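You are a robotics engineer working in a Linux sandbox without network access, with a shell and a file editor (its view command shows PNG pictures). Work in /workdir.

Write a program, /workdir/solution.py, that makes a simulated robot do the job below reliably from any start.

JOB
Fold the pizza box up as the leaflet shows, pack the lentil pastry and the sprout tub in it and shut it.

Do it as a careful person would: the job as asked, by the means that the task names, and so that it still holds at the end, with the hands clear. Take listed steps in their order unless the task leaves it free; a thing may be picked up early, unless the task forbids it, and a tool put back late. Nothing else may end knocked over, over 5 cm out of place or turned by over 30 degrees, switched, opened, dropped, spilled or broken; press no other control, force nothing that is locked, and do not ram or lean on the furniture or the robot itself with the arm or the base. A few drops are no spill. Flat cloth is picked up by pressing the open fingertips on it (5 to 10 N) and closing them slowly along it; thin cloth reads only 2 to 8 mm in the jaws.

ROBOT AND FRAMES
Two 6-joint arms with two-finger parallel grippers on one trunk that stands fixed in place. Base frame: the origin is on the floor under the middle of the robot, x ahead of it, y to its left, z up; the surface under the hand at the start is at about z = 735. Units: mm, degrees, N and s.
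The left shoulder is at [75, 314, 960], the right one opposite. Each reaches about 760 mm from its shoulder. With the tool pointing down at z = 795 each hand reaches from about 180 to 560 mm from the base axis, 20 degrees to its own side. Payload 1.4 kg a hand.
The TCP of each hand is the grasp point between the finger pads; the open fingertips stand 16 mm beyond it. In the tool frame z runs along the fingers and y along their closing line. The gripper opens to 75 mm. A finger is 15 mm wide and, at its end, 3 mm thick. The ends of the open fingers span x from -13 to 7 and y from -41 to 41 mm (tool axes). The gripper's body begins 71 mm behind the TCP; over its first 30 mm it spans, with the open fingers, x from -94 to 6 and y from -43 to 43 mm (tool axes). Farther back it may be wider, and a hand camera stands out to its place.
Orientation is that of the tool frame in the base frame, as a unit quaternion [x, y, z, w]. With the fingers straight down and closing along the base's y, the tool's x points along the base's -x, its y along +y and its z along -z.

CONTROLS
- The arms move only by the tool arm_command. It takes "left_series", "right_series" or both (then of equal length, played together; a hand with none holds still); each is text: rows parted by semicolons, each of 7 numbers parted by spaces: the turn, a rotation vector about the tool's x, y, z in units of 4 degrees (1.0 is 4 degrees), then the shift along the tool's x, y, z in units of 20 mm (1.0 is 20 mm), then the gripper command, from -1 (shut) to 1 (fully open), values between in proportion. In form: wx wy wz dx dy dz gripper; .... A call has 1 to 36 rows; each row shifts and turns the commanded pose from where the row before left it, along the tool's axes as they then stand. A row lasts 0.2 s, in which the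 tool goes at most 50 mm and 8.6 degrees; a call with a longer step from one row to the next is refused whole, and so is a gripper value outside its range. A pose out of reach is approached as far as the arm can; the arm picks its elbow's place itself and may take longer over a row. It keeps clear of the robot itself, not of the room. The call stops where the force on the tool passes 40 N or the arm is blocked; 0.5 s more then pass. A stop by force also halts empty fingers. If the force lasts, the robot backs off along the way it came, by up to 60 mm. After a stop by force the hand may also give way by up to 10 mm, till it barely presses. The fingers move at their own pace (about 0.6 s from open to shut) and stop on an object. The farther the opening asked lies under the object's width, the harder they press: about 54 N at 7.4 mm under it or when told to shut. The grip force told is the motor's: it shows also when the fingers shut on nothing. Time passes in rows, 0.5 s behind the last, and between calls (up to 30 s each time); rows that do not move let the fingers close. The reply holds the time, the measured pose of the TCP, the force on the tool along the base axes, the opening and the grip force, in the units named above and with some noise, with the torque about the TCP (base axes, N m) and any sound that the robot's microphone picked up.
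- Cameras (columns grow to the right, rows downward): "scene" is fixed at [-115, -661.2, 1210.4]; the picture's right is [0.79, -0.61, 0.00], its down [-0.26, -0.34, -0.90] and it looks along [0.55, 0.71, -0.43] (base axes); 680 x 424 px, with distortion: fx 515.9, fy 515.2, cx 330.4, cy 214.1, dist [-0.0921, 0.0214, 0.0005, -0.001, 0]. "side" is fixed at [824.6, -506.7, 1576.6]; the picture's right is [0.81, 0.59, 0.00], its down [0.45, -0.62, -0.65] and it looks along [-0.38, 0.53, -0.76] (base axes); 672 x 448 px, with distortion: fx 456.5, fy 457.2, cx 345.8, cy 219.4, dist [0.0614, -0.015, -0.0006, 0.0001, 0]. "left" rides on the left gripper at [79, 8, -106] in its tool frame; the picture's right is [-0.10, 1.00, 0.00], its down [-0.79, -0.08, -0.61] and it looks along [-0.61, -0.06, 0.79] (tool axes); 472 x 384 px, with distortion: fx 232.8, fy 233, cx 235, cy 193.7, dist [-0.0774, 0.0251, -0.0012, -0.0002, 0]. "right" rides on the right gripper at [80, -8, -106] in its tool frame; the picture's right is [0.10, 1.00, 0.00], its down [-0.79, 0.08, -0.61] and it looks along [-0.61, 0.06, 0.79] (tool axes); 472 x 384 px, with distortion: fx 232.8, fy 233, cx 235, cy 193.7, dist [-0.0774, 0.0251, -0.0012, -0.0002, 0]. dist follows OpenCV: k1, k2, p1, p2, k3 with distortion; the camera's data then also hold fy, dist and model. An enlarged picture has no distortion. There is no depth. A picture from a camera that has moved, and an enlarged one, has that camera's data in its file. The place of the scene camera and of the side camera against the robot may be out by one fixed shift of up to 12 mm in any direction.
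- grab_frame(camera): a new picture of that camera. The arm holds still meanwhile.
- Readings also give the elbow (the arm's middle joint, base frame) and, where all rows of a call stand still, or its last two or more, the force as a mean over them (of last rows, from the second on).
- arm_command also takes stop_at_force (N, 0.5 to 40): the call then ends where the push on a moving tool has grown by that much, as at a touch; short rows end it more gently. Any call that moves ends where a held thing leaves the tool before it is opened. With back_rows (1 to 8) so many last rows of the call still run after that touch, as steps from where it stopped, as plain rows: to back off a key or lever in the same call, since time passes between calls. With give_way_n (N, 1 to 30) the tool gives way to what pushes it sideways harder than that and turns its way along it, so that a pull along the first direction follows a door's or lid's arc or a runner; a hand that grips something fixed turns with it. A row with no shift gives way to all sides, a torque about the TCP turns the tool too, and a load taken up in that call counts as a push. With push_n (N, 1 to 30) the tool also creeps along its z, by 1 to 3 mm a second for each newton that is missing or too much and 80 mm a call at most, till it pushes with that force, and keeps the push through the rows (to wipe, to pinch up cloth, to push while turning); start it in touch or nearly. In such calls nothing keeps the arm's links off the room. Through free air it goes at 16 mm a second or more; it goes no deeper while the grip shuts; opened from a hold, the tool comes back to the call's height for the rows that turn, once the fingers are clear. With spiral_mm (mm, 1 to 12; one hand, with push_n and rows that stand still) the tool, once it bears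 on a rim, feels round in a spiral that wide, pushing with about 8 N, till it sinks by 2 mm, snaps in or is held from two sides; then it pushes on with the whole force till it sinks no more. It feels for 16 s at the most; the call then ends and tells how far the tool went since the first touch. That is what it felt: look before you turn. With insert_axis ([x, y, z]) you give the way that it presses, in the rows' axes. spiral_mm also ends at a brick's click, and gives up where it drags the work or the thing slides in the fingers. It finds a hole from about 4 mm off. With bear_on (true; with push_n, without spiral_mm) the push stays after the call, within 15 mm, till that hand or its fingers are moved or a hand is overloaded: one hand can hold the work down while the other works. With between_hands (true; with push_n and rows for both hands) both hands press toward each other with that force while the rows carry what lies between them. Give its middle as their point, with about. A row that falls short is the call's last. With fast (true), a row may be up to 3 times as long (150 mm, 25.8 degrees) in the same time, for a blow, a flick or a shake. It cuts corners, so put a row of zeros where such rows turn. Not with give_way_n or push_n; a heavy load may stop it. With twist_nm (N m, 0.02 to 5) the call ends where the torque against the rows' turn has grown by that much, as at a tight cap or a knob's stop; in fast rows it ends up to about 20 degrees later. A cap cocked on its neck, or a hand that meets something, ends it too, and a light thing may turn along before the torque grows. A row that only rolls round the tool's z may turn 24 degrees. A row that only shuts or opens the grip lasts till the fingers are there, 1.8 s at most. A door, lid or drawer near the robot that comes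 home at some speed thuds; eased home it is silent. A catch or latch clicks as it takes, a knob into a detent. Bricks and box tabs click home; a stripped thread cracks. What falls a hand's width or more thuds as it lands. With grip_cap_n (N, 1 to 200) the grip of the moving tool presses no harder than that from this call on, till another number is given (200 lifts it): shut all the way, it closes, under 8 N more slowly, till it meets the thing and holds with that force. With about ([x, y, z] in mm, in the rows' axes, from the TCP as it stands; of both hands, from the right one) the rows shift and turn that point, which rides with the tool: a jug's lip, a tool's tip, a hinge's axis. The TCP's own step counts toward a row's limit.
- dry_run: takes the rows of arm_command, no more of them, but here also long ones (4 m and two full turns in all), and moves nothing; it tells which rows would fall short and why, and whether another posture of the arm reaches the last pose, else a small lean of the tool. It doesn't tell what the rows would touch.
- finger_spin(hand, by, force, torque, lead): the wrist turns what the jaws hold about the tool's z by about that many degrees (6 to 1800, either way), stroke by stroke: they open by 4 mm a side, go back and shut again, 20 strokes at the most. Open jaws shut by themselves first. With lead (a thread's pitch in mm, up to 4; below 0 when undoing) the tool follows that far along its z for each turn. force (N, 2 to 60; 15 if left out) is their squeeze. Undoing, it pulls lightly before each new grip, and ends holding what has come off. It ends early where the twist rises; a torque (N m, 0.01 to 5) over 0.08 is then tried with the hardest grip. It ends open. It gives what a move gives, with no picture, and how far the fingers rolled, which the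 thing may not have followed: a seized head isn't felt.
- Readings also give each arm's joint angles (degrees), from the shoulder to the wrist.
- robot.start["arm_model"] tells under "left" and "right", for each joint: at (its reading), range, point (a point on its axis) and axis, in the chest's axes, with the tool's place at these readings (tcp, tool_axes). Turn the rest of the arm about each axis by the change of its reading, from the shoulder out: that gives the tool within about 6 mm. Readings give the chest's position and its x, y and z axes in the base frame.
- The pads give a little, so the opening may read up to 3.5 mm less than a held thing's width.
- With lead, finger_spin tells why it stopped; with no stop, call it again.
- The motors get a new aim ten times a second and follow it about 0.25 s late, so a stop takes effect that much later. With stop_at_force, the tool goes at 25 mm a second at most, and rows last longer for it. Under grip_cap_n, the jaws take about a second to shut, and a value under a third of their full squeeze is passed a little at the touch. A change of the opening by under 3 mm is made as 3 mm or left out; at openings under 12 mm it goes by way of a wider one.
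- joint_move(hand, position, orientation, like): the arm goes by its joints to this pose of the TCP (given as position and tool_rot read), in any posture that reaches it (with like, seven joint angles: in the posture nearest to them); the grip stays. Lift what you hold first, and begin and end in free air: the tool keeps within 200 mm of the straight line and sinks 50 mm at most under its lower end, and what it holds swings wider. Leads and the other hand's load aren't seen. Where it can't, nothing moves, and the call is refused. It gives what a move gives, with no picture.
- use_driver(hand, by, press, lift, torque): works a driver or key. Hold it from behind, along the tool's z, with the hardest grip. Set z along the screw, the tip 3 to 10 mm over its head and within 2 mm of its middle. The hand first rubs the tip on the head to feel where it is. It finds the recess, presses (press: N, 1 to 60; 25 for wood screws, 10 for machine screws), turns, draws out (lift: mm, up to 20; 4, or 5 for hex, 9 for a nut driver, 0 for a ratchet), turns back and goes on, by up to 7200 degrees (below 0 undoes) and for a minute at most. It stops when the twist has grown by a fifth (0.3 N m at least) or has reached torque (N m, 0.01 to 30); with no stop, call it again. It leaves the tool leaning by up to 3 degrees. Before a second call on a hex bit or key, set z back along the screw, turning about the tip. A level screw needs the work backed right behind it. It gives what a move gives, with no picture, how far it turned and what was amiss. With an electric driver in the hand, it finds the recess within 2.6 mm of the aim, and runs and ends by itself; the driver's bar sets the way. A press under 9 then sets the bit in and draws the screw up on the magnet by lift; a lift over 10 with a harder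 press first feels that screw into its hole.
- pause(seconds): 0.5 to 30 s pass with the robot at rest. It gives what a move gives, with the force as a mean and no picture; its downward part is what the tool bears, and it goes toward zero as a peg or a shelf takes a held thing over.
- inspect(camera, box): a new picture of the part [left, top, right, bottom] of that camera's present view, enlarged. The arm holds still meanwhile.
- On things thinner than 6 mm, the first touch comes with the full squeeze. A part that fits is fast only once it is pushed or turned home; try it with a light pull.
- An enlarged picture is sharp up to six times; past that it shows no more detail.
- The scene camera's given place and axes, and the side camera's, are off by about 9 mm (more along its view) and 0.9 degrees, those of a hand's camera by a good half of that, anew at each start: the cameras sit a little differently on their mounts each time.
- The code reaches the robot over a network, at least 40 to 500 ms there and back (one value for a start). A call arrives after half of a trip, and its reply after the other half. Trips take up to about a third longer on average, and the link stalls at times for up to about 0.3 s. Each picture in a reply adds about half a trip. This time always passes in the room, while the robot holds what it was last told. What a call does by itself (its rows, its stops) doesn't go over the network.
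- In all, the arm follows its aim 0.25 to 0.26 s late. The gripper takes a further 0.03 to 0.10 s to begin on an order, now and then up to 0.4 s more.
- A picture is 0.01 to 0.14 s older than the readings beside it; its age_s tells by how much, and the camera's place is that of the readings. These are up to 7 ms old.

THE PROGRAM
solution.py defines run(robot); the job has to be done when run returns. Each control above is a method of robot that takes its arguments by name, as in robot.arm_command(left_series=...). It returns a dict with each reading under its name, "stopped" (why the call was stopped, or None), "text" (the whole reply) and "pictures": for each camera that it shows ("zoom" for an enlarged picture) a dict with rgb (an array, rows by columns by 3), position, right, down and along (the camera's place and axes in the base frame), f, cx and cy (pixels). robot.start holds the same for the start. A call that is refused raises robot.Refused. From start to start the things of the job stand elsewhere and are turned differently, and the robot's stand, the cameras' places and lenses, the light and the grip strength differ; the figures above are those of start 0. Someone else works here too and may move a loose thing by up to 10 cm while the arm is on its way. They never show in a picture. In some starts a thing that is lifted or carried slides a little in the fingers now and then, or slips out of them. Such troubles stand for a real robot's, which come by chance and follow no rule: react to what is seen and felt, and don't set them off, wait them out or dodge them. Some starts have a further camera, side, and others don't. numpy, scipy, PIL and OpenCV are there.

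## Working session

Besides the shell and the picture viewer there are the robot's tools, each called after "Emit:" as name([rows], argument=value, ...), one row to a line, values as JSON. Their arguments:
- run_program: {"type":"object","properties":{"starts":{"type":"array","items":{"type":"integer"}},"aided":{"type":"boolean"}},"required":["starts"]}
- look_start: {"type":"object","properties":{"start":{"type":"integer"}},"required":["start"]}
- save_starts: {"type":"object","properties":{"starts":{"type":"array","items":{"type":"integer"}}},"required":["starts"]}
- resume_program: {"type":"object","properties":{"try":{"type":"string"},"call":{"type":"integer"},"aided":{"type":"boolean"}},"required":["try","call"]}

Start 0 reads:
t: 0.0
left_position: [227.9, 499.2, 1002.0]
left_tool_rot: [-0.001, 1.0, 0.004, 0.0]
left_force: [-0.1, -0.8, -0.8]
left_moment: [0.04, 0.05, -0.02]
left_opening: 75.0
left_grasp_force: 0.1
left_joint angles: [-43.0, 4.0, 0.0, 95.5, 80.3, 90.3, -42.9]
left_elbow: [88.1, 326.0, 1222.9]
right_position: [287.9, -421.5, 1012.7]
right_tool_rot: [0.001, 1.0, -0.004, 0.0]
right_force: [-0.3, -0.4, 0.5]
right_moment: [-0.01, -0.04, 0.0]
right_opening: 75.0
right_grasp_force: 0.2
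right_joint angles: [-23.9, 5.8, 0.0, 91.1, 82.9, 90.4, -23.8]
right_elbow: [102.9, -319.0, 1223.0]
chest position: [0.1, 0.2, 959.9]
chest axes: [[1.0, 0.0, 0.0], [0.0, 1.0, 0.0], [0.0, 0.0, 1.0]]
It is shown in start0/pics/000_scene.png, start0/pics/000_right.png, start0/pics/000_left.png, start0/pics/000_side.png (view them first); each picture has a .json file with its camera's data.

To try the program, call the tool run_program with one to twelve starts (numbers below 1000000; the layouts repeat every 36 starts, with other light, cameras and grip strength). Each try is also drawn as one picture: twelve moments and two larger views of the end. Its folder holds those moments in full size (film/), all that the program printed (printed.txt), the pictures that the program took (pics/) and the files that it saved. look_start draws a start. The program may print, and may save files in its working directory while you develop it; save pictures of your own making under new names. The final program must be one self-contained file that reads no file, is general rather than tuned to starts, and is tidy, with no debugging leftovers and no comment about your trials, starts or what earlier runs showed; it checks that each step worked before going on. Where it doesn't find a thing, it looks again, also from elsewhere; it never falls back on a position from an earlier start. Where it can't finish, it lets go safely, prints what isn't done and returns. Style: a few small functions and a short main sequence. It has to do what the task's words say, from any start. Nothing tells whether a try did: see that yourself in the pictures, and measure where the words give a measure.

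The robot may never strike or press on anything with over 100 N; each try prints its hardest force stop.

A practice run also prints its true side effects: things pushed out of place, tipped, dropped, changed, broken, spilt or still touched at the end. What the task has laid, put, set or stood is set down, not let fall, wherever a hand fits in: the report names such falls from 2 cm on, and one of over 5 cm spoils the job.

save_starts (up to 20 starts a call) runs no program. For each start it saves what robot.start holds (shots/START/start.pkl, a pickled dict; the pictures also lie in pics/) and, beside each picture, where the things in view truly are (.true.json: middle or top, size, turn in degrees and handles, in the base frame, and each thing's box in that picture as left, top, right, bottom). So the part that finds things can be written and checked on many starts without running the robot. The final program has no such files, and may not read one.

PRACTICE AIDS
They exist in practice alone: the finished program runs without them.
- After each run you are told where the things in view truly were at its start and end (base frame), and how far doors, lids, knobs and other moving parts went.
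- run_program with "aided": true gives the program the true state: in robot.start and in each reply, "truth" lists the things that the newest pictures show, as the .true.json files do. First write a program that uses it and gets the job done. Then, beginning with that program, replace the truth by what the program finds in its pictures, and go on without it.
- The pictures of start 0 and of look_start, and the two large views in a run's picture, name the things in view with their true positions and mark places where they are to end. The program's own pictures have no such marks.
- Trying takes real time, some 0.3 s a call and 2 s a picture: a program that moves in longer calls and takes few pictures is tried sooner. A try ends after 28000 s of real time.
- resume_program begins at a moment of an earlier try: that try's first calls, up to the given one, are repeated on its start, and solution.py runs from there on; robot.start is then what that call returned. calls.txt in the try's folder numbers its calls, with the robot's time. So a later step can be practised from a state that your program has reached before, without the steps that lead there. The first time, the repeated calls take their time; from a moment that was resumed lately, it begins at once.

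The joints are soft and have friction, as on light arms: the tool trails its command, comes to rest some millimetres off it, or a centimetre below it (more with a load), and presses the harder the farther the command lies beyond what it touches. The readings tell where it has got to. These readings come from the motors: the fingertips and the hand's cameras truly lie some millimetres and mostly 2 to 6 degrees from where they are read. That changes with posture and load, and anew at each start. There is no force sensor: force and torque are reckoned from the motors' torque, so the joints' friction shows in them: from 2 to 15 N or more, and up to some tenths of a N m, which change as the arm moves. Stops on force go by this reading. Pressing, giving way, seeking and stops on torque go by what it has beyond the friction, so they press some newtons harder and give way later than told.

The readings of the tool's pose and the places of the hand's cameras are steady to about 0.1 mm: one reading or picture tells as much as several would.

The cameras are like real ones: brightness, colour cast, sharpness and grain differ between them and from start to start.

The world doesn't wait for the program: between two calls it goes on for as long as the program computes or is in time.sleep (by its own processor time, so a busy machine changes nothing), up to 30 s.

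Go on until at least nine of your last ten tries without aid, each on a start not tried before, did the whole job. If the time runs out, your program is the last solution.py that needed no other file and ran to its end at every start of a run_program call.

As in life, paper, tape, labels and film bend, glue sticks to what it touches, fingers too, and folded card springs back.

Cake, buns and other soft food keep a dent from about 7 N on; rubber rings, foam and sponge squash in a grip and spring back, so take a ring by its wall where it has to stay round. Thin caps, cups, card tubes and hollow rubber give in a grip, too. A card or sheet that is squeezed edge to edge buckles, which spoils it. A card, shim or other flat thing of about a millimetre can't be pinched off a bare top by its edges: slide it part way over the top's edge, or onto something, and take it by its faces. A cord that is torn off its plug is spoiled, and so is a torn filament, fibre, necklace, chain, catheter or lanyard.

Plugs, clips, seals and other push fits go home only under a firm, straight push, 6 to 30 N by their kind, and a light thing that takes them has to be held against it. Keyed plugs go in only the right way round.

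```bash
cd /workdir; ls -laR . | head -60; nproc; free -g; python3 -c "import cv2, numpy, scipy; print(cv2.__version__, numpy.__version__, scipy.__version__)"; cat start0/pics/*.json
```

```text
.:
total 16
drwxr-xr-x  4 agent agent 4096 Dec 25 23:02 .
drwxr-xr-x 22 root  root  4096 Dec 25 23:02 ..
drwxr-xr-x  2 agent agent 4096 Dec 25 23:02 pics
drwxr-xr-x  3 agent agent 4096 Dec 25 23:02 start0

./pics:
total 8
drwxr-xr-x 2 agent agent 4096 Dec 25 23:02 .
drwxr-xr-x 4 agent agent 4096 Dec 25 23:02 ..

./start0:
total 12
drwxr-xr-x 3 agent agent 4096 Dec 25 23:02 .
drwxr-xr-x 4 agent agent 4096 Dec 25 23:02 ..
drwxr-xr-x 2 agent agent 4096 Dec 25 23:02 pics

./start0/pics:
total 1400
drwxr-xr-x 2 agent agent   4096 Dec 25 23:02 .
drwxr-xr-x 3 agent agent   4096 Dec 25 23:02 ..
-rw-r--r-- 1 agent agent    276 Jan  1  1970 000_left.json
-rw-r--r-- 1 agent agent 218031 Jan  1  1970 000_left.png
-rw-r--r-- 1 agent agent    277 Jan  1  1970 000_right.json
-rw-r--r-- 1 agent agent 263473 Jan  1  1970 000_right.png
-rw-r--r-- 1 agent agent    276 Jan  1  1970 000_scene.json
-rw-r--r-- 1 agent agent 427415 Jan  1  1970 000_scene.png
-rw-r--r-- 1 agent agent    274 Jan  1  1970 000_side.json
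-rw-r--r-- 1 agent agent 487956 Jan  1  1970 000_side.png
2
               total        used        free      shared  buff/cache   available
Mem:               3           0           3           0           0           3
Swap:              0           0           0
4.12.0 2.3.5 1.16.1
{"position": [148.5, 506.2, 1110.0], "right": [0.0957, 0.9954, 0.0065], "down": [0.7888, -0.0798, 0.6096], "along": [0.6073, -0.0532, -0.7927], "f": 232.8, "cx": 235.0, "cy": 193.7, "fy": 233.0, "dist": [-0.0774, 0.0251, -0.0012, -0.0002, 0], "model": "radial", "age_s": 0.07}{"position": [208.1, -429.2, 1118.5], "right": [-0.096, 0.9954, -0.0077], "down": [0.7878, 0.0807, 0.6107], "along": [0.6085, 0.0526, -0.7918], "f": 232.8, "cx": 235.0, "cy": 193.7, "fy": 233.0, "dist": [-0.0774, 0.0251, -0.0012, -0.0002, 0], "model": "radial", "age_s": 0.083}{"position": [-115.0, -661.2, 1210.4], "right": [0.7904, -0.6126, 0.0], "down": [-0.2636, -0.3401, -0.9027], "along": [0.5529, 0.7135, -0.4303], "f": 515.9, "cx": 330.4, "cy": 214.1, "fy": 515.2, "dist": [-0.0921, 0.0214, 0.0005, -0.001, 0], "model": "radial", "age_s": 0.081}{"position": [824.6, -506.7, 1576.6], "right": [0.8101, 0.5863, 0.0], "down": [0.4453, -0.6153, -0.6504], "along": [-0.3814, 0.5269, -0.7596], "f": 456.5, "cx": 345.8, "cy": 219.4, "fy": 457.2, "dist": [0.0614, -0.015, -0.0006, 0.0001, 0], "model": "radial", "age_s": 0.074}
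```

View /workdir/start0/pics/000_scene.png

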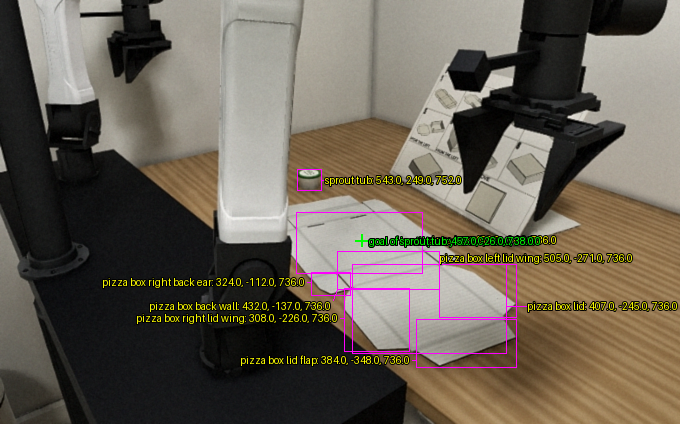

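View /workdir/start0/pics/000_right.png

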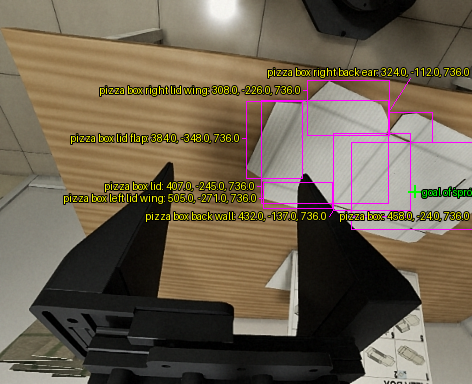

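View /workdir/start0/pics/000_left.png

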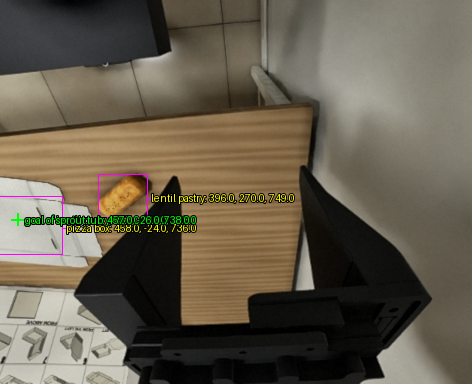

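View /workdir/start0/pics/000_side.png

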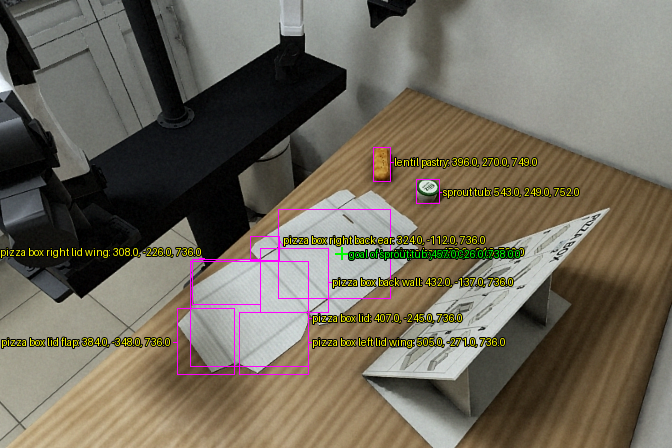

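Emit:
save_starts(starts=[0,1,2,3,4,5,6,7,8,9,10,11,12,13,14,15,16,17,18,19])

```text
shots/0: start.pkl, pics/000_scene.true.json, pics/000_right.true.json, pics/000_left.true.json, pics/000_side.true.json
shots/1: start.pkl, pics/000_scene.true.json, pics/000_right.true.json, pics/000_left.true.json, pics/000_side.true.json
shots/2: start.pkl, pics/000_scene.true.json, pics/000_right.true.json, pics/000_left.true.json, pics/000_side.true.json
shots/3: start.pkl, pics/000_scene.true.json, pics/000_right.true.json, pics/000_left.true.json, pics/000_side.true.json
shots/4: start.pkl, pics/000_scene.true.json, pics/000_right.true.json, pics/000_left.true.json, pics/000_side.true.json
shots/5: start.pkl, pics/000_scene.true.json, pics/000_right.true.json, pics/000_left.true.json, pics/000_side.true.json
shots/6: start.pkl, pics/000_scene.true.json, pics/000_right.true.json, pics/000_left.true.json, pics/000_side.true.json
shots/7: start.pkl, pics/000_scene.true.json, pics/000_right.true.json, pics/000_left.true.json, pics/000_side.true.json
shots/8: start.pkl, pics/000_scene.true.json, pics/000_right.true.json, pics/000_left.true.json, pics/000_side.true.json
shots/9: start.pkl, pics/000_scene.true.json, pics/000_right.true.json, pics/000_left.true.json, pics/000_side.true.json
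shots/10: start.pkl, pics/000_scene.true.json, pics/000_right.true.json, pics/000_left.true.json, pics/000_side.true.json
shots/11: start.pkl, pics/000_scene.true.json, pics/000_right.true.json, pics/000_left.true.json, pics/000_side.true.json
shots/12: start.pkl, pics/000_scene.true.json, pics/000_right.true.json, pics/000_left.true.json, pics/000_side.true.json
shots/13: start.pkl, pics/000_scene.true.json, pics/000_right.true.json, pics/000_left.true.json, pics/000_side.true.json
shots/14: start.pkl, pics/000_scene.true.json, pics/000_right.true.json, pics/000_left.true.json, pics/000_side.true.json
shots/15: start.pkl, pics/000_scene.true.json, pics/000_right.true.json, pics/000_left.true.json, pics/000_side.true.json
shots/16: start.pkl, pics/000_scene.true.json, pics/000_right.true.json, pics/000_left.true.json, pics/000_side.true.json
shots/17: start.pkl, pics/000_scene.true.json, pics/000_right.true.json, pics/000_left.true.json, pics/000_side.true.json
shots/18: start.pkl, pics/000_scene.true.json, pics/000_right.true.json, pics/000_left.true.json, pics/000_side.true.json
shots/19: start.pkl, pics/000_scene.true.json, pics/000_right.true.json, pics/000_left.true.json, pics/000_side.true.json
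```

Emit:
save_starts(starts=[20,21,22,23,24,25,26,27,28,29,30,31,32,33,34,35])

```text
shots/20: start.pkl, pics/000_scene.true.json, pics/000_right.true.json, pics/000_left.true.json, pics/000_side.true.json
shots/21: start.pkl, pics/000_scene.true.json, pics/000_right.true.json, pics/000_left.true.json, pics/000_side.true.json
shots/22: start.pkl, pics/000_scene.true.json, pics/000_right.true.json, pics/000_left.true.json, pics/000_side.true.json
shots/23: start.pkl, pics/000_scene.true.json, pics/000_right.true.json, pics/000_left.true.json, pics/000_side.true.json
shots/24: start.pkl, pics/000_scene.true.json, pics/000_right.true.json, pics/000_left.true.json, pics/000_side.true.json
shots/25: start.pkl, pics/000_scene.true.json, pics/000_right.true.json, pics/000_left.true.json, pics/000_side.true.json
shots/26: start.pkl, pics/000_scene.true.json, pics/000_right.true.json, pics/000_left.true.json, pics/000_side.true.json
shots/27: start.pkl, pics/000_scene.true.json, pics/000_right.true.json, pics/000_left.true.json, pics/000_side.true.json
shots/28: start.pkl, pics/000_scene.true.json, pics/000_right.true.json, pics/000_left.true.json, pics/000_side.true.json
shots/29: start.pkl, pics/000_scene.true.json, pics/000_right.true.json, pics/000_left.true.json, pics/000_side.true.json
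shots/30: start.pkl, pics/000_scene.true.json, pics/000_right.true.json, pics/000_left.true.json, pics/000_side.true.json
shots/31: start.pkl, pics/000_scene.true.json, pics/000_right.true.json, pics/000_left.true.json, pics/000_side.true.json
shots/32: start.pkl, pics/000_scene.true.json, pics/000_right.true.json, pics/000_left.true.json, pics/000_side.true.json
shots/33: start.pkl, pics/000_scene.true.json, pics/000_right.true.json, pics/000_left.true.json, pics/000_side.true.json
shots/34: start.pkl, pics/000_scene.true.json, pics/000_right.true.json, pics/000_left.true.json, pics/000_side.true.json
shots/35: start.pkl, pics/000_scene.true.json, pics/000_right.true.json, pics/000_left.true.json, pics/000_side.true.json
```

```bash
cd /workdir; ls -R shots/0; cat shots/0/pics/000_side.true.json; python3 -c "
import pickle
s=pickle.load(open('shots/0/start.pkl','rb'))
for k,v in s.items():
    if k=='pictures':
        for c,p in v.items(): print(c,{a:(b if a!='rgb' else b.shape) for a,b in p.items()})
    else: print(k,repr(v))
"
```

```text
shots/0:
pics
start.pkl

shots/0/pics:
000_left.json
000_left.png
000_left.true.json
000_right.json
000_right.png
000_right.true.json
000_scene.json
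000_scene.png
000_scene.true.json
000_side.json
000_side.png
000_side.true.json
{"time_s": 0.0, "things": [{"name": "pizza box", "centre": [458.0, -24.0, 736.0], "size": [173.0, 183.0, 3.0], "yaw": 167.0, "tilt": 0, "foot_top_z": [735.0, 738.0], "box": [278, 209, 390, 298]}, {"name": "lentil pastry", "centre": [396.0, 270.0, 749.0], "size": [116.0, 44.0, 29.0], "yaw": -57.0, "tilt": 0, "foot_top_z": [735.0, 764.0], "box": [373, 147, 390, 181]}, {"name": "pizza box inside", "top": [457.0, -26.0, 738.0], "size": [146.0, 146.0], "yaw": 167.0}, {"name": "sprout tub", "centre": [543.0, 249.0, 752.0], "size": [56.0, 56.0, 34.0], "yaw": -99.0, "tilt": 0, "foot_top_z": [735.0, 769.0], "box": [416, 179, 439, 203]}, {"name": "pizza box lid flap", "centre": [384.0, -348.0, 736.0], "handles": [[381.0, -360.0, 736.0]], "moves": "turns", "axis": [-0.97, 0.22, 0.0], "pivot": [388.0, -329.0, 736.0], "now": 0.0, "shut_open": [90.0, 0.0], "box": [177, 308, 234, 374]}, {"name": "pizza box right lid wing", "centre": [308.0, -226.0, 736.0], "handles": [[293.0, -233.0, 736.0]], "moves": "turns", "axis": [0.22, 0.97, 0.0], "pivot": [327.0, -227.0, 736.0], "now": 0.0, "shut_open": [90.0, 0.0], "box": [192, 259, 260, 304]}, {"name": "pizza box lid", "centre": [407.0, -245.0, 736.0], "moves": "turns", "axis": [-0.97, 0.22, 0.0], "pivot": [426.0, -161.0, 736.0], "now": 0.0, "shut_open": [90.0, 0.0], "box": [190, 261, 308, 366]}, {"name": "pizza box left lid wing", "centre": [505.0, -271.0, 736.0], "handles": [[515.0, -284.0, 736.0]], "moves": "turns", "axis": [-0.22, -0.97, 0.0], "pivot": [487.0, -263.0, 736.0], "now": 0.0, "shut_open": [90.0, 0.0], "box": [239, 312, 308, 374]}, {"name": "pizza box right back ear", "centre": [324.0, -112.0, 736.0], "handles": [[324.0, -133.0, 736.0]], "moves": "turns",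 "axis": [-0.97, 0.22, 0.0], "pivot": [329.0, -86.0, 736.0], "now": 0.0, "shut_open": [90.0, 0.0], "box": [250, 236, 279, 260]}, {"name": "pizza box back wall", "centre": [432.0, -137.0, 736.0], "moves": "turns", "axis": [-0.97, 0.22, 0.0], "pivot": [437.0, -114.0, 736.0], "now": -0.0, "shut_open": [90.0, 0.0], "box": [260, 248, 328, 312]}]}stopped None
text 't: 0.0\nleft_position: [227.9, 499.2, 1002.0]\nleft_tool_rot: [-0.001, 1.0, 0.004, 0.0]\nleft_force: [-0.1, -0.8, -0.8]\nleft_moment: [0.04, 0.05, -0.02]\nleft_opening: 75.0\nleft_grasp_force: 0.1\nleft_joint angles: [-43.0, 4.0, 0.0, 95.5, 80.3, 90.3, -42.9]\nleft_elbow: [88.1, 326.0, 1222.9]\nright_position: [287.9, -421.5, 1012.7]\nright_tool_rot: [0.001, 1.0, -0.004, 0.0]\nright_force: [-0.3, -0.4, 0.5]\nright_moment: [-0.01, -0.04, 0.0]\nright_opening: 75.0\nright_grasp_force: 0.2\nright_joint angles: [-23.9, 5.8, 0.0, 91.1, 82.9, 90.4, -23.8]\nright_elbow: [102.9, -319.0, 1223.0]\nchest position: [0.1, 0.2, 959.9]\nchest axes: [[1.0, 0.0, 0.0], [0.0, 1.0, 0.0], [0.0, 0.0, 1.0]]'
t 0.0
left_position [227.9, 499.2, 1002.0]
left_tool_rot [-0.001, 1.0, 0.004, 0.0]
left_force [-0.1, -0.8, -0.8]
left_moment [0.04, 0.05, -0.02]
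left_opening 75.0
left_grasp_force 0.1
left_joint angles [-43.0, 4.0, 0.0, 95.5, 80.3, 90.3, -42.9]
left_elbow [88.1, 326.0, 1222.9]
right_position [287.9, -421.5, 1012.7]
right_tool_rot [0.001, 1.0, -0.004, 0.0]
right_force [-0.3, -0.4, 0.5]
right_moment [-0.01, -0.04, 0.0]
right_opening 75.0
right_grasp_force 0.2
right_joint angles [-23.9, 5.8, 0.0, 91.1, 82.9, 90.4, -23.8]
right_elbow [102.9, -319.0, 1223.0]
chest position [0.1, 0.2, 959.9]
chest axes [[1.0, 0.0, 0.0], [0.0, 1.0, 0.0], [0.0, 0.0, 1.0]]
scene {'position': array([-115. , -661.2, 1210.4]), 'right': array([ 0.7904, -0.6126,  0.    ]), 'down': array([-0.2636, -0.3401, -0.9027]), 'along': array([ 0.5529,  0.7135, -0.4303]), 'f': 515.9, 'cx': 330.4, 'cy': 214.1, 'fy': 515.2, 'dist': array([-0.0921,  0.0214,  0.0005, -0.001 ,  0.    ]), 'model': 'radial', 'age_s': 0.081, 'rgb': (424, 680, 3)}
right {'position': array([ 208.1, -429.2, 1118.5]), 'right': array([-0.096 ,  0.9954, -0.0077]), 'down': array([0.7878, 0.0807, 0.6107]), 'along': array([ 0.6085,  0.0526, -0.7918]), 'f': 232.8, 'cx': 235.0, 'cy': 193.7, 'fy': 233.0, 'dist': array([-0.0774,  0.0251, -0.0012, -0.0002,  0.    ]), 'model': 'radial', 'age_s': 0.083, 'rgb': (384, 472, 3)}
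left {'position': array([ 148.5,  506.2, 1110. ]), 'right': array([0.0957, 0.9954, 0.0065]), 'down': array([ 0.7888, -0.0798,  0.6096]), 'along': array([ 0.6073, -0.0532, -0.7927]), 'f': 232.8, 'cx': 235.0, 'cy': 193.7, 'fy': 233.0, 'dist': array([-0.0774,  0.0251, -0.0012, -0.0002,  0.    ]), 'model': 'radial', 'age_s': 0.07, 'rgb': (384, 472, 3)}
side {'position': array([ 824.6, -506.7, 1576.6]), 'right': array([0.8101, 0.5863, 0.    ]), 'down': array([ 0.4453, -0.6153, -0.6504]), 'along': array([-0.3814,  0.5269, -0.7596]), 'f': 456.5, 'cx': 345.8, 'cy': 219.4, 'fy': 457.2, 'dist': array([ 0.0614, -0.015 , -0.0006,  0.0001,  0.    ]), 'model': 'radial', 'age_s': 0.074, 'rgb': (448, 672, 3)}
arm_model {'left': {'at': [-43.02, 3.97, 0.0, 95.48, 80.33, 90.32, -42.93], 'range': [[-148.0, 173.0], [-88.0, 118.0], [0.0, 0.0], [2.0, 175.0], [-88.0, 88.0], [2.0, 178.0], [-118.0, 118.0]], 'point': [[60.0, 300.0, -40.9], [74.6, 313.6, 0.0], [74.6, 313.6, 0.0], [88.0, 326.1, 263.4], [271.9, 497.7, 282.4], [300.9, 524.9, 208.5], [272.0, 498.2, 173.1]], 'axis': [[0.0, 0.0, -1.0], [-0.6823, 0.7311, 0.0], [0.0, 0.0, 0.0], [-0.6823, 0.7311, 0.0], [-0.6823, 0.7311, 0.0], [0.7311, 0.6823, 0.004], [0.0009, -0.0068, 1.0]], 'slides': [False, False, False, False, False, False, False], 'tcp': [227.9, 499.0, 42.1], 'tool_axes': [[-1.0, -0.0016, 0.0009], [-0.0016, 1.0, 0.0068], [-0.0009, 0.0068, -1.0]]}, 'right': {'at': [-23.88, 5.77, 0.0, 91.05, 82.95, 90.4, -23.77], 'range': [[-148.0, 173.0], [-88.0, 118.0], [0.0, 0.0], [2.0, 175.0], [-88.0, 88.0], [2.0, 178.0], [-118.0, 118.0]], 'point': [[60.0, -300.0, -40.9], [78.3, -308.1, 0.0], [78.3, -308.1, 0.0], [102.6, -318.8, 262.7], [331.5, -420.2, 293.1], [367.9, -436.3, 219.3], [331.8, -420.6, 183.8]], 'axis': [[0.0, 0.0, 1.0], [0.4049, 0.9144,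 0.0], [0.0, 0.0, 0.0], [0.4049, 0.9144, 0.0], [0.4049, 0.9144, 0.0], [-0.9144, 0.4049, -0.004], [0.0008, -0.008, -1.0]], 'slides': [False, False, False, False, False, False, False], 'tcp': [287.9, -421.6, 52.8], 'tool_axes': [[-1.0, 0.002, -0.0009], [0.002, 1.0, -0.008], [0.0008, -0.008, -1.0]]}}
```

```bash
cd /workdir; mkdir -p dev; cat > dev/summ.py <<'E'
import json,glob,pickle
for i in range(36):
    T={}
    for f in glob.glob(f'shots/{i}/pics/*.true.json'):
        for t in json.load(open(f))['things']: T[t['name']]=t
    s=pickle.load(open(f'shots/{i}/start.pkl','rb'))
    b=T['pizza box']
    o=[(k,v['centre'],v['size'],v['yaw']) for k,v in T.items() if not k.startswith('pizza')]
    print(i,list(s['pictures']),b['centre'],b['size'],b['yaw'],T['pizza box inside']['size'],o, s['chest position'])
names=set()
for f in glob.glob(f'shots/*/pics/*.true.json'):
    for t in json.load(open(f))['things']: names.add(t['name'])
print(names)
E
python3 dev/summ.py
python3 - <<'E'
from PIL import Image
import numpy as np
for cam in ['scene','side']:
    W=Image.new('RGB',(680*3,448*3))
    for i in range(9):
        W.paste(Image.open(f'/workdir/shots/{i}/pics/000_{cam}.png'),(680*(i%3),448*(i//3)))
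    W.save(f'/workdir/dev/m_{cam}.png')
E
```

```text
0 ['scene', 'right', 'left', 'side'] [458.0, -24.0, 736.0] [173.0, 183.0, 3.0] 167.0 [146.0, 146.0] [('lentil pastry', [396.0, 270.0, 749.0], [116.0, 44.0, 29.0], -57.0), ('sprout tub', [543.0, 249.0, 752.0], [56.0, 56.0, 34.0], -99.0)] [0.1, 0.2, 959.9]
1 ['scene', 'right', 'left', 'side'] [508.0, -192.0, 736.0] [173.0, 183.0, 3.0] 177.0 [146.0, 146.0] [('lentil pastry', [459.0, 140.0, 749.0], [116.0, 44.0, 29.0], -78.0), ('sprout tub', [558.0, 76.0, 752.0], [56.0, 56.0, 34.0], -91.0)] [0.0, 0.1, 960.1]
2 ['scene', 'right', 'left', 'side'] [405.0, -171.0, 736.0] [173.0, 183.0, 3.0] 173.0 [146.0, 146.0] [('lentil pastry', [358.0, 93.0, 749.0], [116.0, 44.0, 29.0], -82.0), ('sprout tub', [460.0, 123.0, 752.0], [56.0, 56.0, 34.0], -111.0)] [0.1, -0.1, 960.0]
3 ['scene', 'right', 'left', 'side'] [443.0, -20.0, 736.0] [173.0, 183.0, 3.0] -177.0 [146.0, 146.0] [('lentil pastry', [318.0, 246.0, 749.0], [116.0, 44.0, 29.0], -119.0), ('sprout tub', [475.0, 250.0, 752.0], [56.0, 56.0, 34.0], -68.0)] [0.1, -0.1, 959.9]
4 ['scene', 'right', 'left', 'side'] [452.0, -78.0, 736.0] [173.0, 183.0, 3.0] 179.0 [146.0, 146.0] [('lentil pastry', [352.0, 186.0, 749.0], [116.0, 44.0, 29.0], -69.0), ('sprout tub', [504.0, 222.0, 752.0], [56.0, 56.0, 34.0], -95.0)] [-0.0, -0.0, 960.1]
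5 ['scene', 'right', 'left', 'side'] [515.0, -180.0, 736.0] [173.0, 183.0, 3.0] 178.0 [146.0, 146.0] [('lentil pastry', [402.0, 122.0, 749.0], [116.0, 44.0, 29.0], -94.0), ('sprout tub', [571.0, 140.0, 752.0], [56.0, 56.0, 34.0], -123.0)] [0.0, -0.1, 960.1]
6 ['scene', 'right', 'left', 'side'] [447.0, -69.0, 736.0] [173.0, 183.0, 3.0] 169.0 [146.0, 146.0] [('lentil pastry', [358.0, 202.0, 749.0], [116.0, 44.0, 29.0], -108.0), ('sprout tub', [471.0, 216.0, 752.0], [56.0, 56.0, 34.0], -102.0)] [-0.1, -0.1, 960.1]
7 ['scene', 'right', 'left', 'side'] [469.0, -141.0, 736.0] [173.0, 183.0, 3.0] 161.0 [146.0, 146.0] [('lentil pastry', [380.0, 144.0, 749.0], [116.0, 44.0, 29.0], -90.0), ('sprout tub', [513.0, 114.0, 752.0], [56.0, 56.0, 34.0], -117.0)] [-0.1, -0.1, 959.9]
8 ['scene', 'right', 'left', 'side'] [459.0, -26.0, 736.0] [173.0, 183.0, 3.0] 177.0 [146.0, 146.0] [('lentil pastry', [419.0, 259.0, 749.0], [116.0, 44.0, 29.0], -103.0), ('sprout tub', [550.0, 248.0, 752.0], [56.0, 56.0, 34.0], -110.0)] [-0.1, -0.0, 960.0]
9 ['scene', 'right', 'left', 'side'] [395.0, -236.0, 736.0] [173.0, 183.0, 3.0] -170.0 [146.0, 146.0] [('lentil pastry', [271.0, 89.0, 749.0], [116.0, 44.0, 29.0], -109.0), ('sprout tub', [446.0, 68.0, 752.0], [56.0, 56.0, 34.0], -74.0)] [-0.0, -0.0, 960.0]
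10 ['scene', 'right', 'left', 'side'] [408.0, -42.0, 736.0] [173.0, 183.0, 3.0] -171.0 [146.0, 146.0] [('lentil pastry', [320.0, 252.0, 749.0], [116.0, 44.0, 29.0], -65.0), ('sprout tub', [474.0, 246.0, 752.0], [56.0, 56.0, 34.0], -120.0)] [0.1, 0.0, 960.0]
11 ['scene', 'right', 'left', 'side'] [462.0, -93.0, 736.0] [173.0, 183.0, 3.0] 175.0 [146.0, 146.0] [('lentil pastry', [353.0, 211.0, 749.0], [116.0, 44.0, 29.0], -105.0), ('sprout tub', [520.0, 181.0, 752.0], [56.0, 56.0, 34.0], -64.0)] [0.1, 0.1, 960.0]
12 ['scene', 'right', 'left', 'side'] [501.0, -88.0, 736.0] [173.0, 183.0, 3.0] -168.0 [146.0, 146.0] [('lentil pastry', [429.0, 225.0, 749.0], [116.0, 44.0, 29.0], -66.0), ('sprout tub', [601.0, 161.0, 752.0], [56.0, 56.0, 34.0], -95.0)] [0.0, 0.1, 960.1]
13 ['scene', 'right', 'left', 'side'] [473.0, -244.0, 736.0] [173.0, 183.0, 3.0] 174.0 [146.0, 146.0] [('lentil pastry', [352.0, 35.0, 749.0], [116.0, 44.0, 29.0], -63.0), ('sprout tub', [543.0, 70.0, 752.0], [56.0, 56.0, 34.0], -60.0)] [-0.1, 0.1, 960.0]
14 ['scene', 'right', 'left', 'side'] [383.0, -71.0, 736.0] [173.0, 183.0, 3.0] -167.0 [146.0, 146.0] [('lentil pastry', [280.0, 239.0, 749.0], [116.0, 44.0, 29.0], -62.0), ('sprout tub', [401.0, 179.0, 752.0], [56.0, 56.0, 34.0], -101.0)] [-0.0, 0.0, 959.9]
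15 ['scene', 'right', 'left', 'side'] [456.0, -83.0, 736.0] [173.0, 183.0, 3.0] 172.0 [146.0, 146.0] [('lentil pastry', [394.0, 227.0, 749.0], [116.0, 44.0, 29.0], -107.0), ('sprout tub', [535.0, 170.0, 752.0], [56.0, 56.0, 34.0], -112.0)] [0.0, -0.0, 959.9]
16 ['scene', 'right', 'left', 'side'] [442.0, -81.0, 736.0] [173.0, 183.0, 3.0] -169.0 [146.0, 146.0] [('lentil pastry', [351.0, 235.0, 749.0], [116.0, 44.0, 29.0], -74.0), ('sprout tub', [500.0, 196.0, 752.0], [56.0, 56.0, 34.0], -95.0)] [0.0, -0.1, 960.0]
17 ['scene', 'right', 'left', 'side'] [444.0, -94.0, 736.0] [173.0, 183.0, 3.0] -168.0 [146.0, 146.0] [('lentil pastry', [324.0, 207.0, 749.0], [116.0, 44.0, 29.0], -111.0), ('sprout tub', [452.0, 178.0, 752.0], [56.0, 56.0, 34.0], -75.0)] [0.2, -0.0, 960.1]
18 ['scene', 'right', 'left', 'side'] [476.0, -174.0, 736.0] [173.0, 183.0, 3.0] -171.0 [146.0, 146.0] [('lentil pastry', [404.0, 85.0, 749.0], [116.0, 44.0, 29.0], -74.0), ('sprout tub', [531.0, 89.0, 752.0], [56.0, 56.0, 34.0], -86.0)] [0.1, 0.0, 959.9]
19 ['scene', 'right', 'left', 'side'] [367.0, -239.0, 736.0] [173.0, 183.0, 3.0] -179.0 [146.0, 146.0] [('lentil pastry', [269.0, 35.0, 749.0], [116.0, 44.0, 29.0], -101.0), ('sprout tub', [400.0, 64.0, 752.0], [56.0, 56.0, 34.0], -114.0)] [0.0, 0.1, 960.1]
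20 ['scene', 'right', 'left', 'side'] [457.0, -226.0, 736.0] [173.0, 183.0, 3.0] 178.0 [146.0, 146.0] [('lentil pastry', [359.0, 34.0, 749.0], [116.0, 44.0, 29.0], -112.0), ('sprout tub', [544.0, 46.0, 752.0], [56.0, 56.0, 34.0], -75.0)] [-0.0, 0.1, 960.0]
21 ['scene', 'right', 'left', 'side'] [474.0, -83.0, 736.0] [173.0, 183.0, 3.0] 160.0 [146.0, 146.0] [('lentil pastry', [417.0, 220.0, 749.0], [116.0, 44.0, 29.0], -96.0), ('sprout tub', [547.0, 221.0, 752.0], [56.0, 56.0, 34.0], -89.0)] [0.1, 0.0, 959.8]
22 ['scene', 'right', 'left', 'side'] [409.0, -186.0, 736.0] [173.0, 183.0, 3.0] 177.0 [146.0, 146.0] [('lentil pastry', [306.0, 124.0, 749.0], [116.0, 44.0, 29.0], -59.0), ('sprout tub', [458.0, 75.0, 752.0], [56.0, 56.0, 34.0], -63.0)] [0.1, -0.1, 959.9]
23 ['scene', 'right', 'left', 'side'] [477.0, -187.0, 736.0] [173.0, 183.0, 3.0] -178.0 [146.0, 146.0] [('lentil pastry', [409.0, 91.0, 749.0], [116.0, 44.0, 29.0], -97.0), ('sprout tub', [557.0, 119.0, 752.0], [56.0, 56.0, 34.0], -87.0)] [-0.0, -0.1, 960.1]
24 ['scene', 'right', 'left', 'side'] [463.0, -129.0, 736.0] [173.0, 183.0, 3.0] 162.0 [146.0, 146.0] [('lentil pastry', [360.0, 138.0, 749.0], [116.0, 44.0, 29.0], -117.0), ('sprout tub', [531.0, 177.0, 752.0], [56.0, 56.0, 34.0], -98.0)] [0.0, -0.0, 960.0]
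25 ['scene', 'right', 'left', 'side'] [452.0, -132.0, 736.0] [173.0, 183.0, 3.0] -178.0 [146.0, 146.0] [('lentil pastry', [371.0, 158.0, 749.0], [116.0, 44.0, 29.0], -90.0), ('sprout tub', [511.0, 155.0, 752.0], [56.0, 56.0, 34.0], -105.0)] [0.0, -0.0, 959.9]
26 ['scene', 'right', 'left', 'side'] [457.0, -185.0, 736.0] [173.0, 183.0, 3.0] -174.0 [146.0, 146.0] [('lentil pastry', [350.0, 91.0, 749.0], [116.0, 44.0, 29.0], -101.0), ('sprout tub', [520.0, 124.0, 752.0], [56.0, 56.0, 34.0], -91.0)] [-0.0, -0.1, 960.0]
27 ['scene', 'right', 'left', 'side'] [489.0, -32.0, 736.0] [173.0, 183.0, 3.0] -178.0 [146.0, 146.0] [('lentil pastry', [365.0, 288.0, 749.0], [116.0, 44.0, 29.0], -81.0), ('sprout tub', [501.0, 264.0, 752.0], [56.0, 56.0, 34.0], -81.0)] [0.2, -0.0, 960.0]
28 ['scene', 'right', 'left', 'side'] [421.0, -85.0, 736.0] [173.0, 183.0, 3.0] -173.0 [146.0, 146.0] [('lentil pastry', [318.0, 221.0, 749.0], [116.0, 44.0, 29.0], -79.0), ('sprout tub', [486.0, 199.0, 752.0], [56.0, 56.0, 34.0], -120.0)] [-0.1, 0.1, 960.1]
29 ['scene', 'right', 'left', 'side'] [430.0, -190.0, 736.0] [173.0, 183.0, 3.0] -178.0 [146.0, 146.0] [('lentil pastry', [318.0, 91.0, 749.0], [116.0, 44.0, 29.0], -117.0), ('sprout tub', [461.0, 95.0, 752.0], [56.0, 56.0, 34.0], -81.0)] [-0.1, -0.1, 959.8]
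30 ['scene', 'right', 'left', 'side'] [457.0, -28.0, 736.0] [173.0, 183.0, 3.0] 178.0 [146.0, 146.0] [('lentil pastry', [409.0, 275.0, 749.0], [116.0, 44.0, 29.0], -108.0), ('sprout tub', [533.0, 253.0, 752.0], [56.0, 56.0, 34.0], -76.0)] [-0.2, -0.0, 959.9]
31 ['scene', 'right', 'left', 'side'] [528.0, -180.0, 736.0] [173.0, 183.0, 3.0] 171.0 [146.0, 146.0] [('lentil pastry', [453.0, 108.0, 749.0], [116.0, 44.0, 29.0], -116.0), ('sprout tub', [574.0, 137.0, 752.0], [56.0, 56.0, 34.0], -114.0)] [-0.1, 0.0, 960.0]
32 ['scene', 'right', 'left', 'side'] [417.0, -25.0, 736.0] [173.0, 183.0, 3.0] 175.0 [146.0, 146.0] [('lentil pastry', [325.0, 228.0, 749.0], [116.0, 44.0, 29.0], -87.0), ('sprout tub', [452.0, 219.0, 752.0], [56.0, 56.0, 34.0], -93.0)] [0.0, -0.0, 959.8]
33 ['scene', 'right', 'left', 'side'] [432.0, -132.0, 736.0] [173.0, 183.0, 3.0] 177.0 [146.0, 146.0] [('lentil pastry', [343.0, 158.0, 749.0], [116.0, 44.0, 29.0], -74.0), ('sprout tub', [462.0, 161.0, 752.0], [56.0, 56.0, 34.0], -115.0)] [0.0, -0.0, 960.0]
34 ['scene', 'right', 'left', 'side'] [409.0, -45.0, 736.0] [173.0, 183.0, 3.0] -172.0 [146.0, 146.0] [('lentil pastry', [351.0, 260.0, 749.0], [116.0, 44.0, 29.0], -81.0), ('sprout tub', [454.0, 251.0, 752.0], [56.0, 56.0, 34.0], -117.0)] [-0.0, 0.0, 960.1]
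35 ['scene', 'right', 'left', 'side'] [425.0, -177.0, 736.0] [173.0, 183.0, 3.0] -173.0 [146.0, 146.0] [('lentil pastry', [335.0, 87.0, 749.0], [116.0, 44.0, 29.0], -112.0), ('sprout tub', [467.0, 125.0, 752.0], [56.0, 56.0, 34.0], -104.0)] [-0.1, -0.0, 959.9]
{'pizza box right front ear', 'pizza box left side', 'pizza box inner wall', 'sprout tub', 'pizza box lid', 'pizza box left lid wing', 'pizza box right back ear', 'pizza box back wall', 'pizza box right side', 'pizza box inside', 'pizza box wall top', 'pizza box lid flap', 'pizza box', 'pizza box left back ear', 'pizza box front wall', 'lentil pastry', 'pizza box left front ear', 'pizza box right lid wing'}
```

View /workdir/dev/m_scene.png

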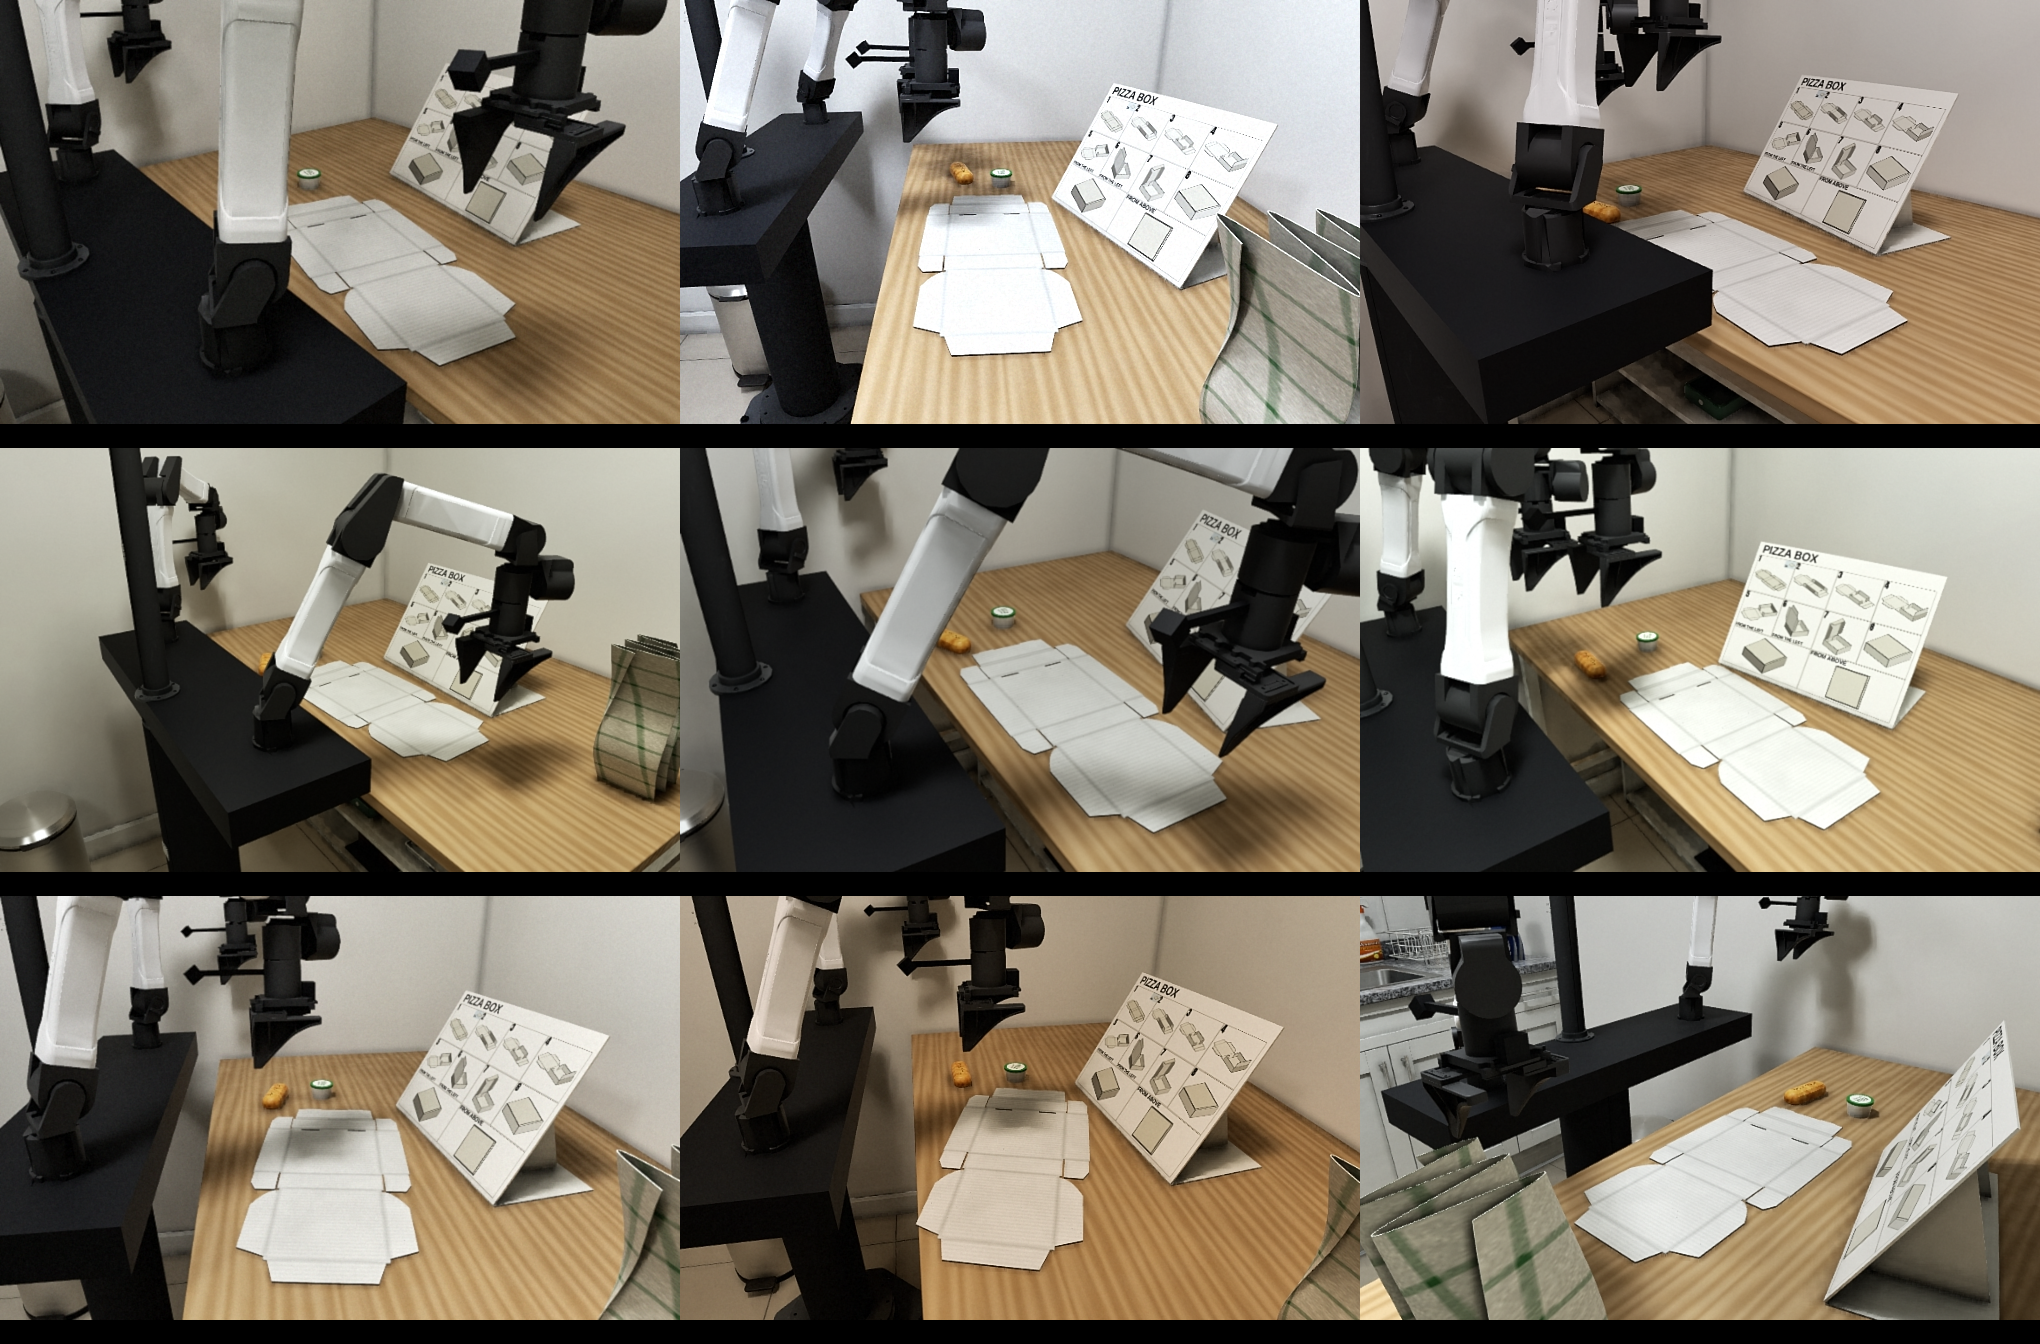

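```bash
cd /workdir; cat > solution.py <<'E'
import numpy as np, json
from PIL import Image
def run(robot):
    print(json.dumps(robot.start.get('truth')))
    boxes=[[360,85,600,285],[385,95,495,175],[480,100,590,180],[370,140,480,225],[465,150,575,235],[360,180,540,280],[250,200,400,330],[360,250,530,390]]
    for i,b in enumerate(boxes):
        r=robot.inspect(camera='scene',box=b)
        p=r['pictures']['zoom']
        print(p['rgb'].shape,{k:v for k,v in p.items() if k!='rgb'})
        Image.fromarray(p['rgb']).save(f'z{i}.png')
    print(r['text'])
    print([m for m in dir(robot) if not m.startswith('_')])
E
```

```text
(no output)
```

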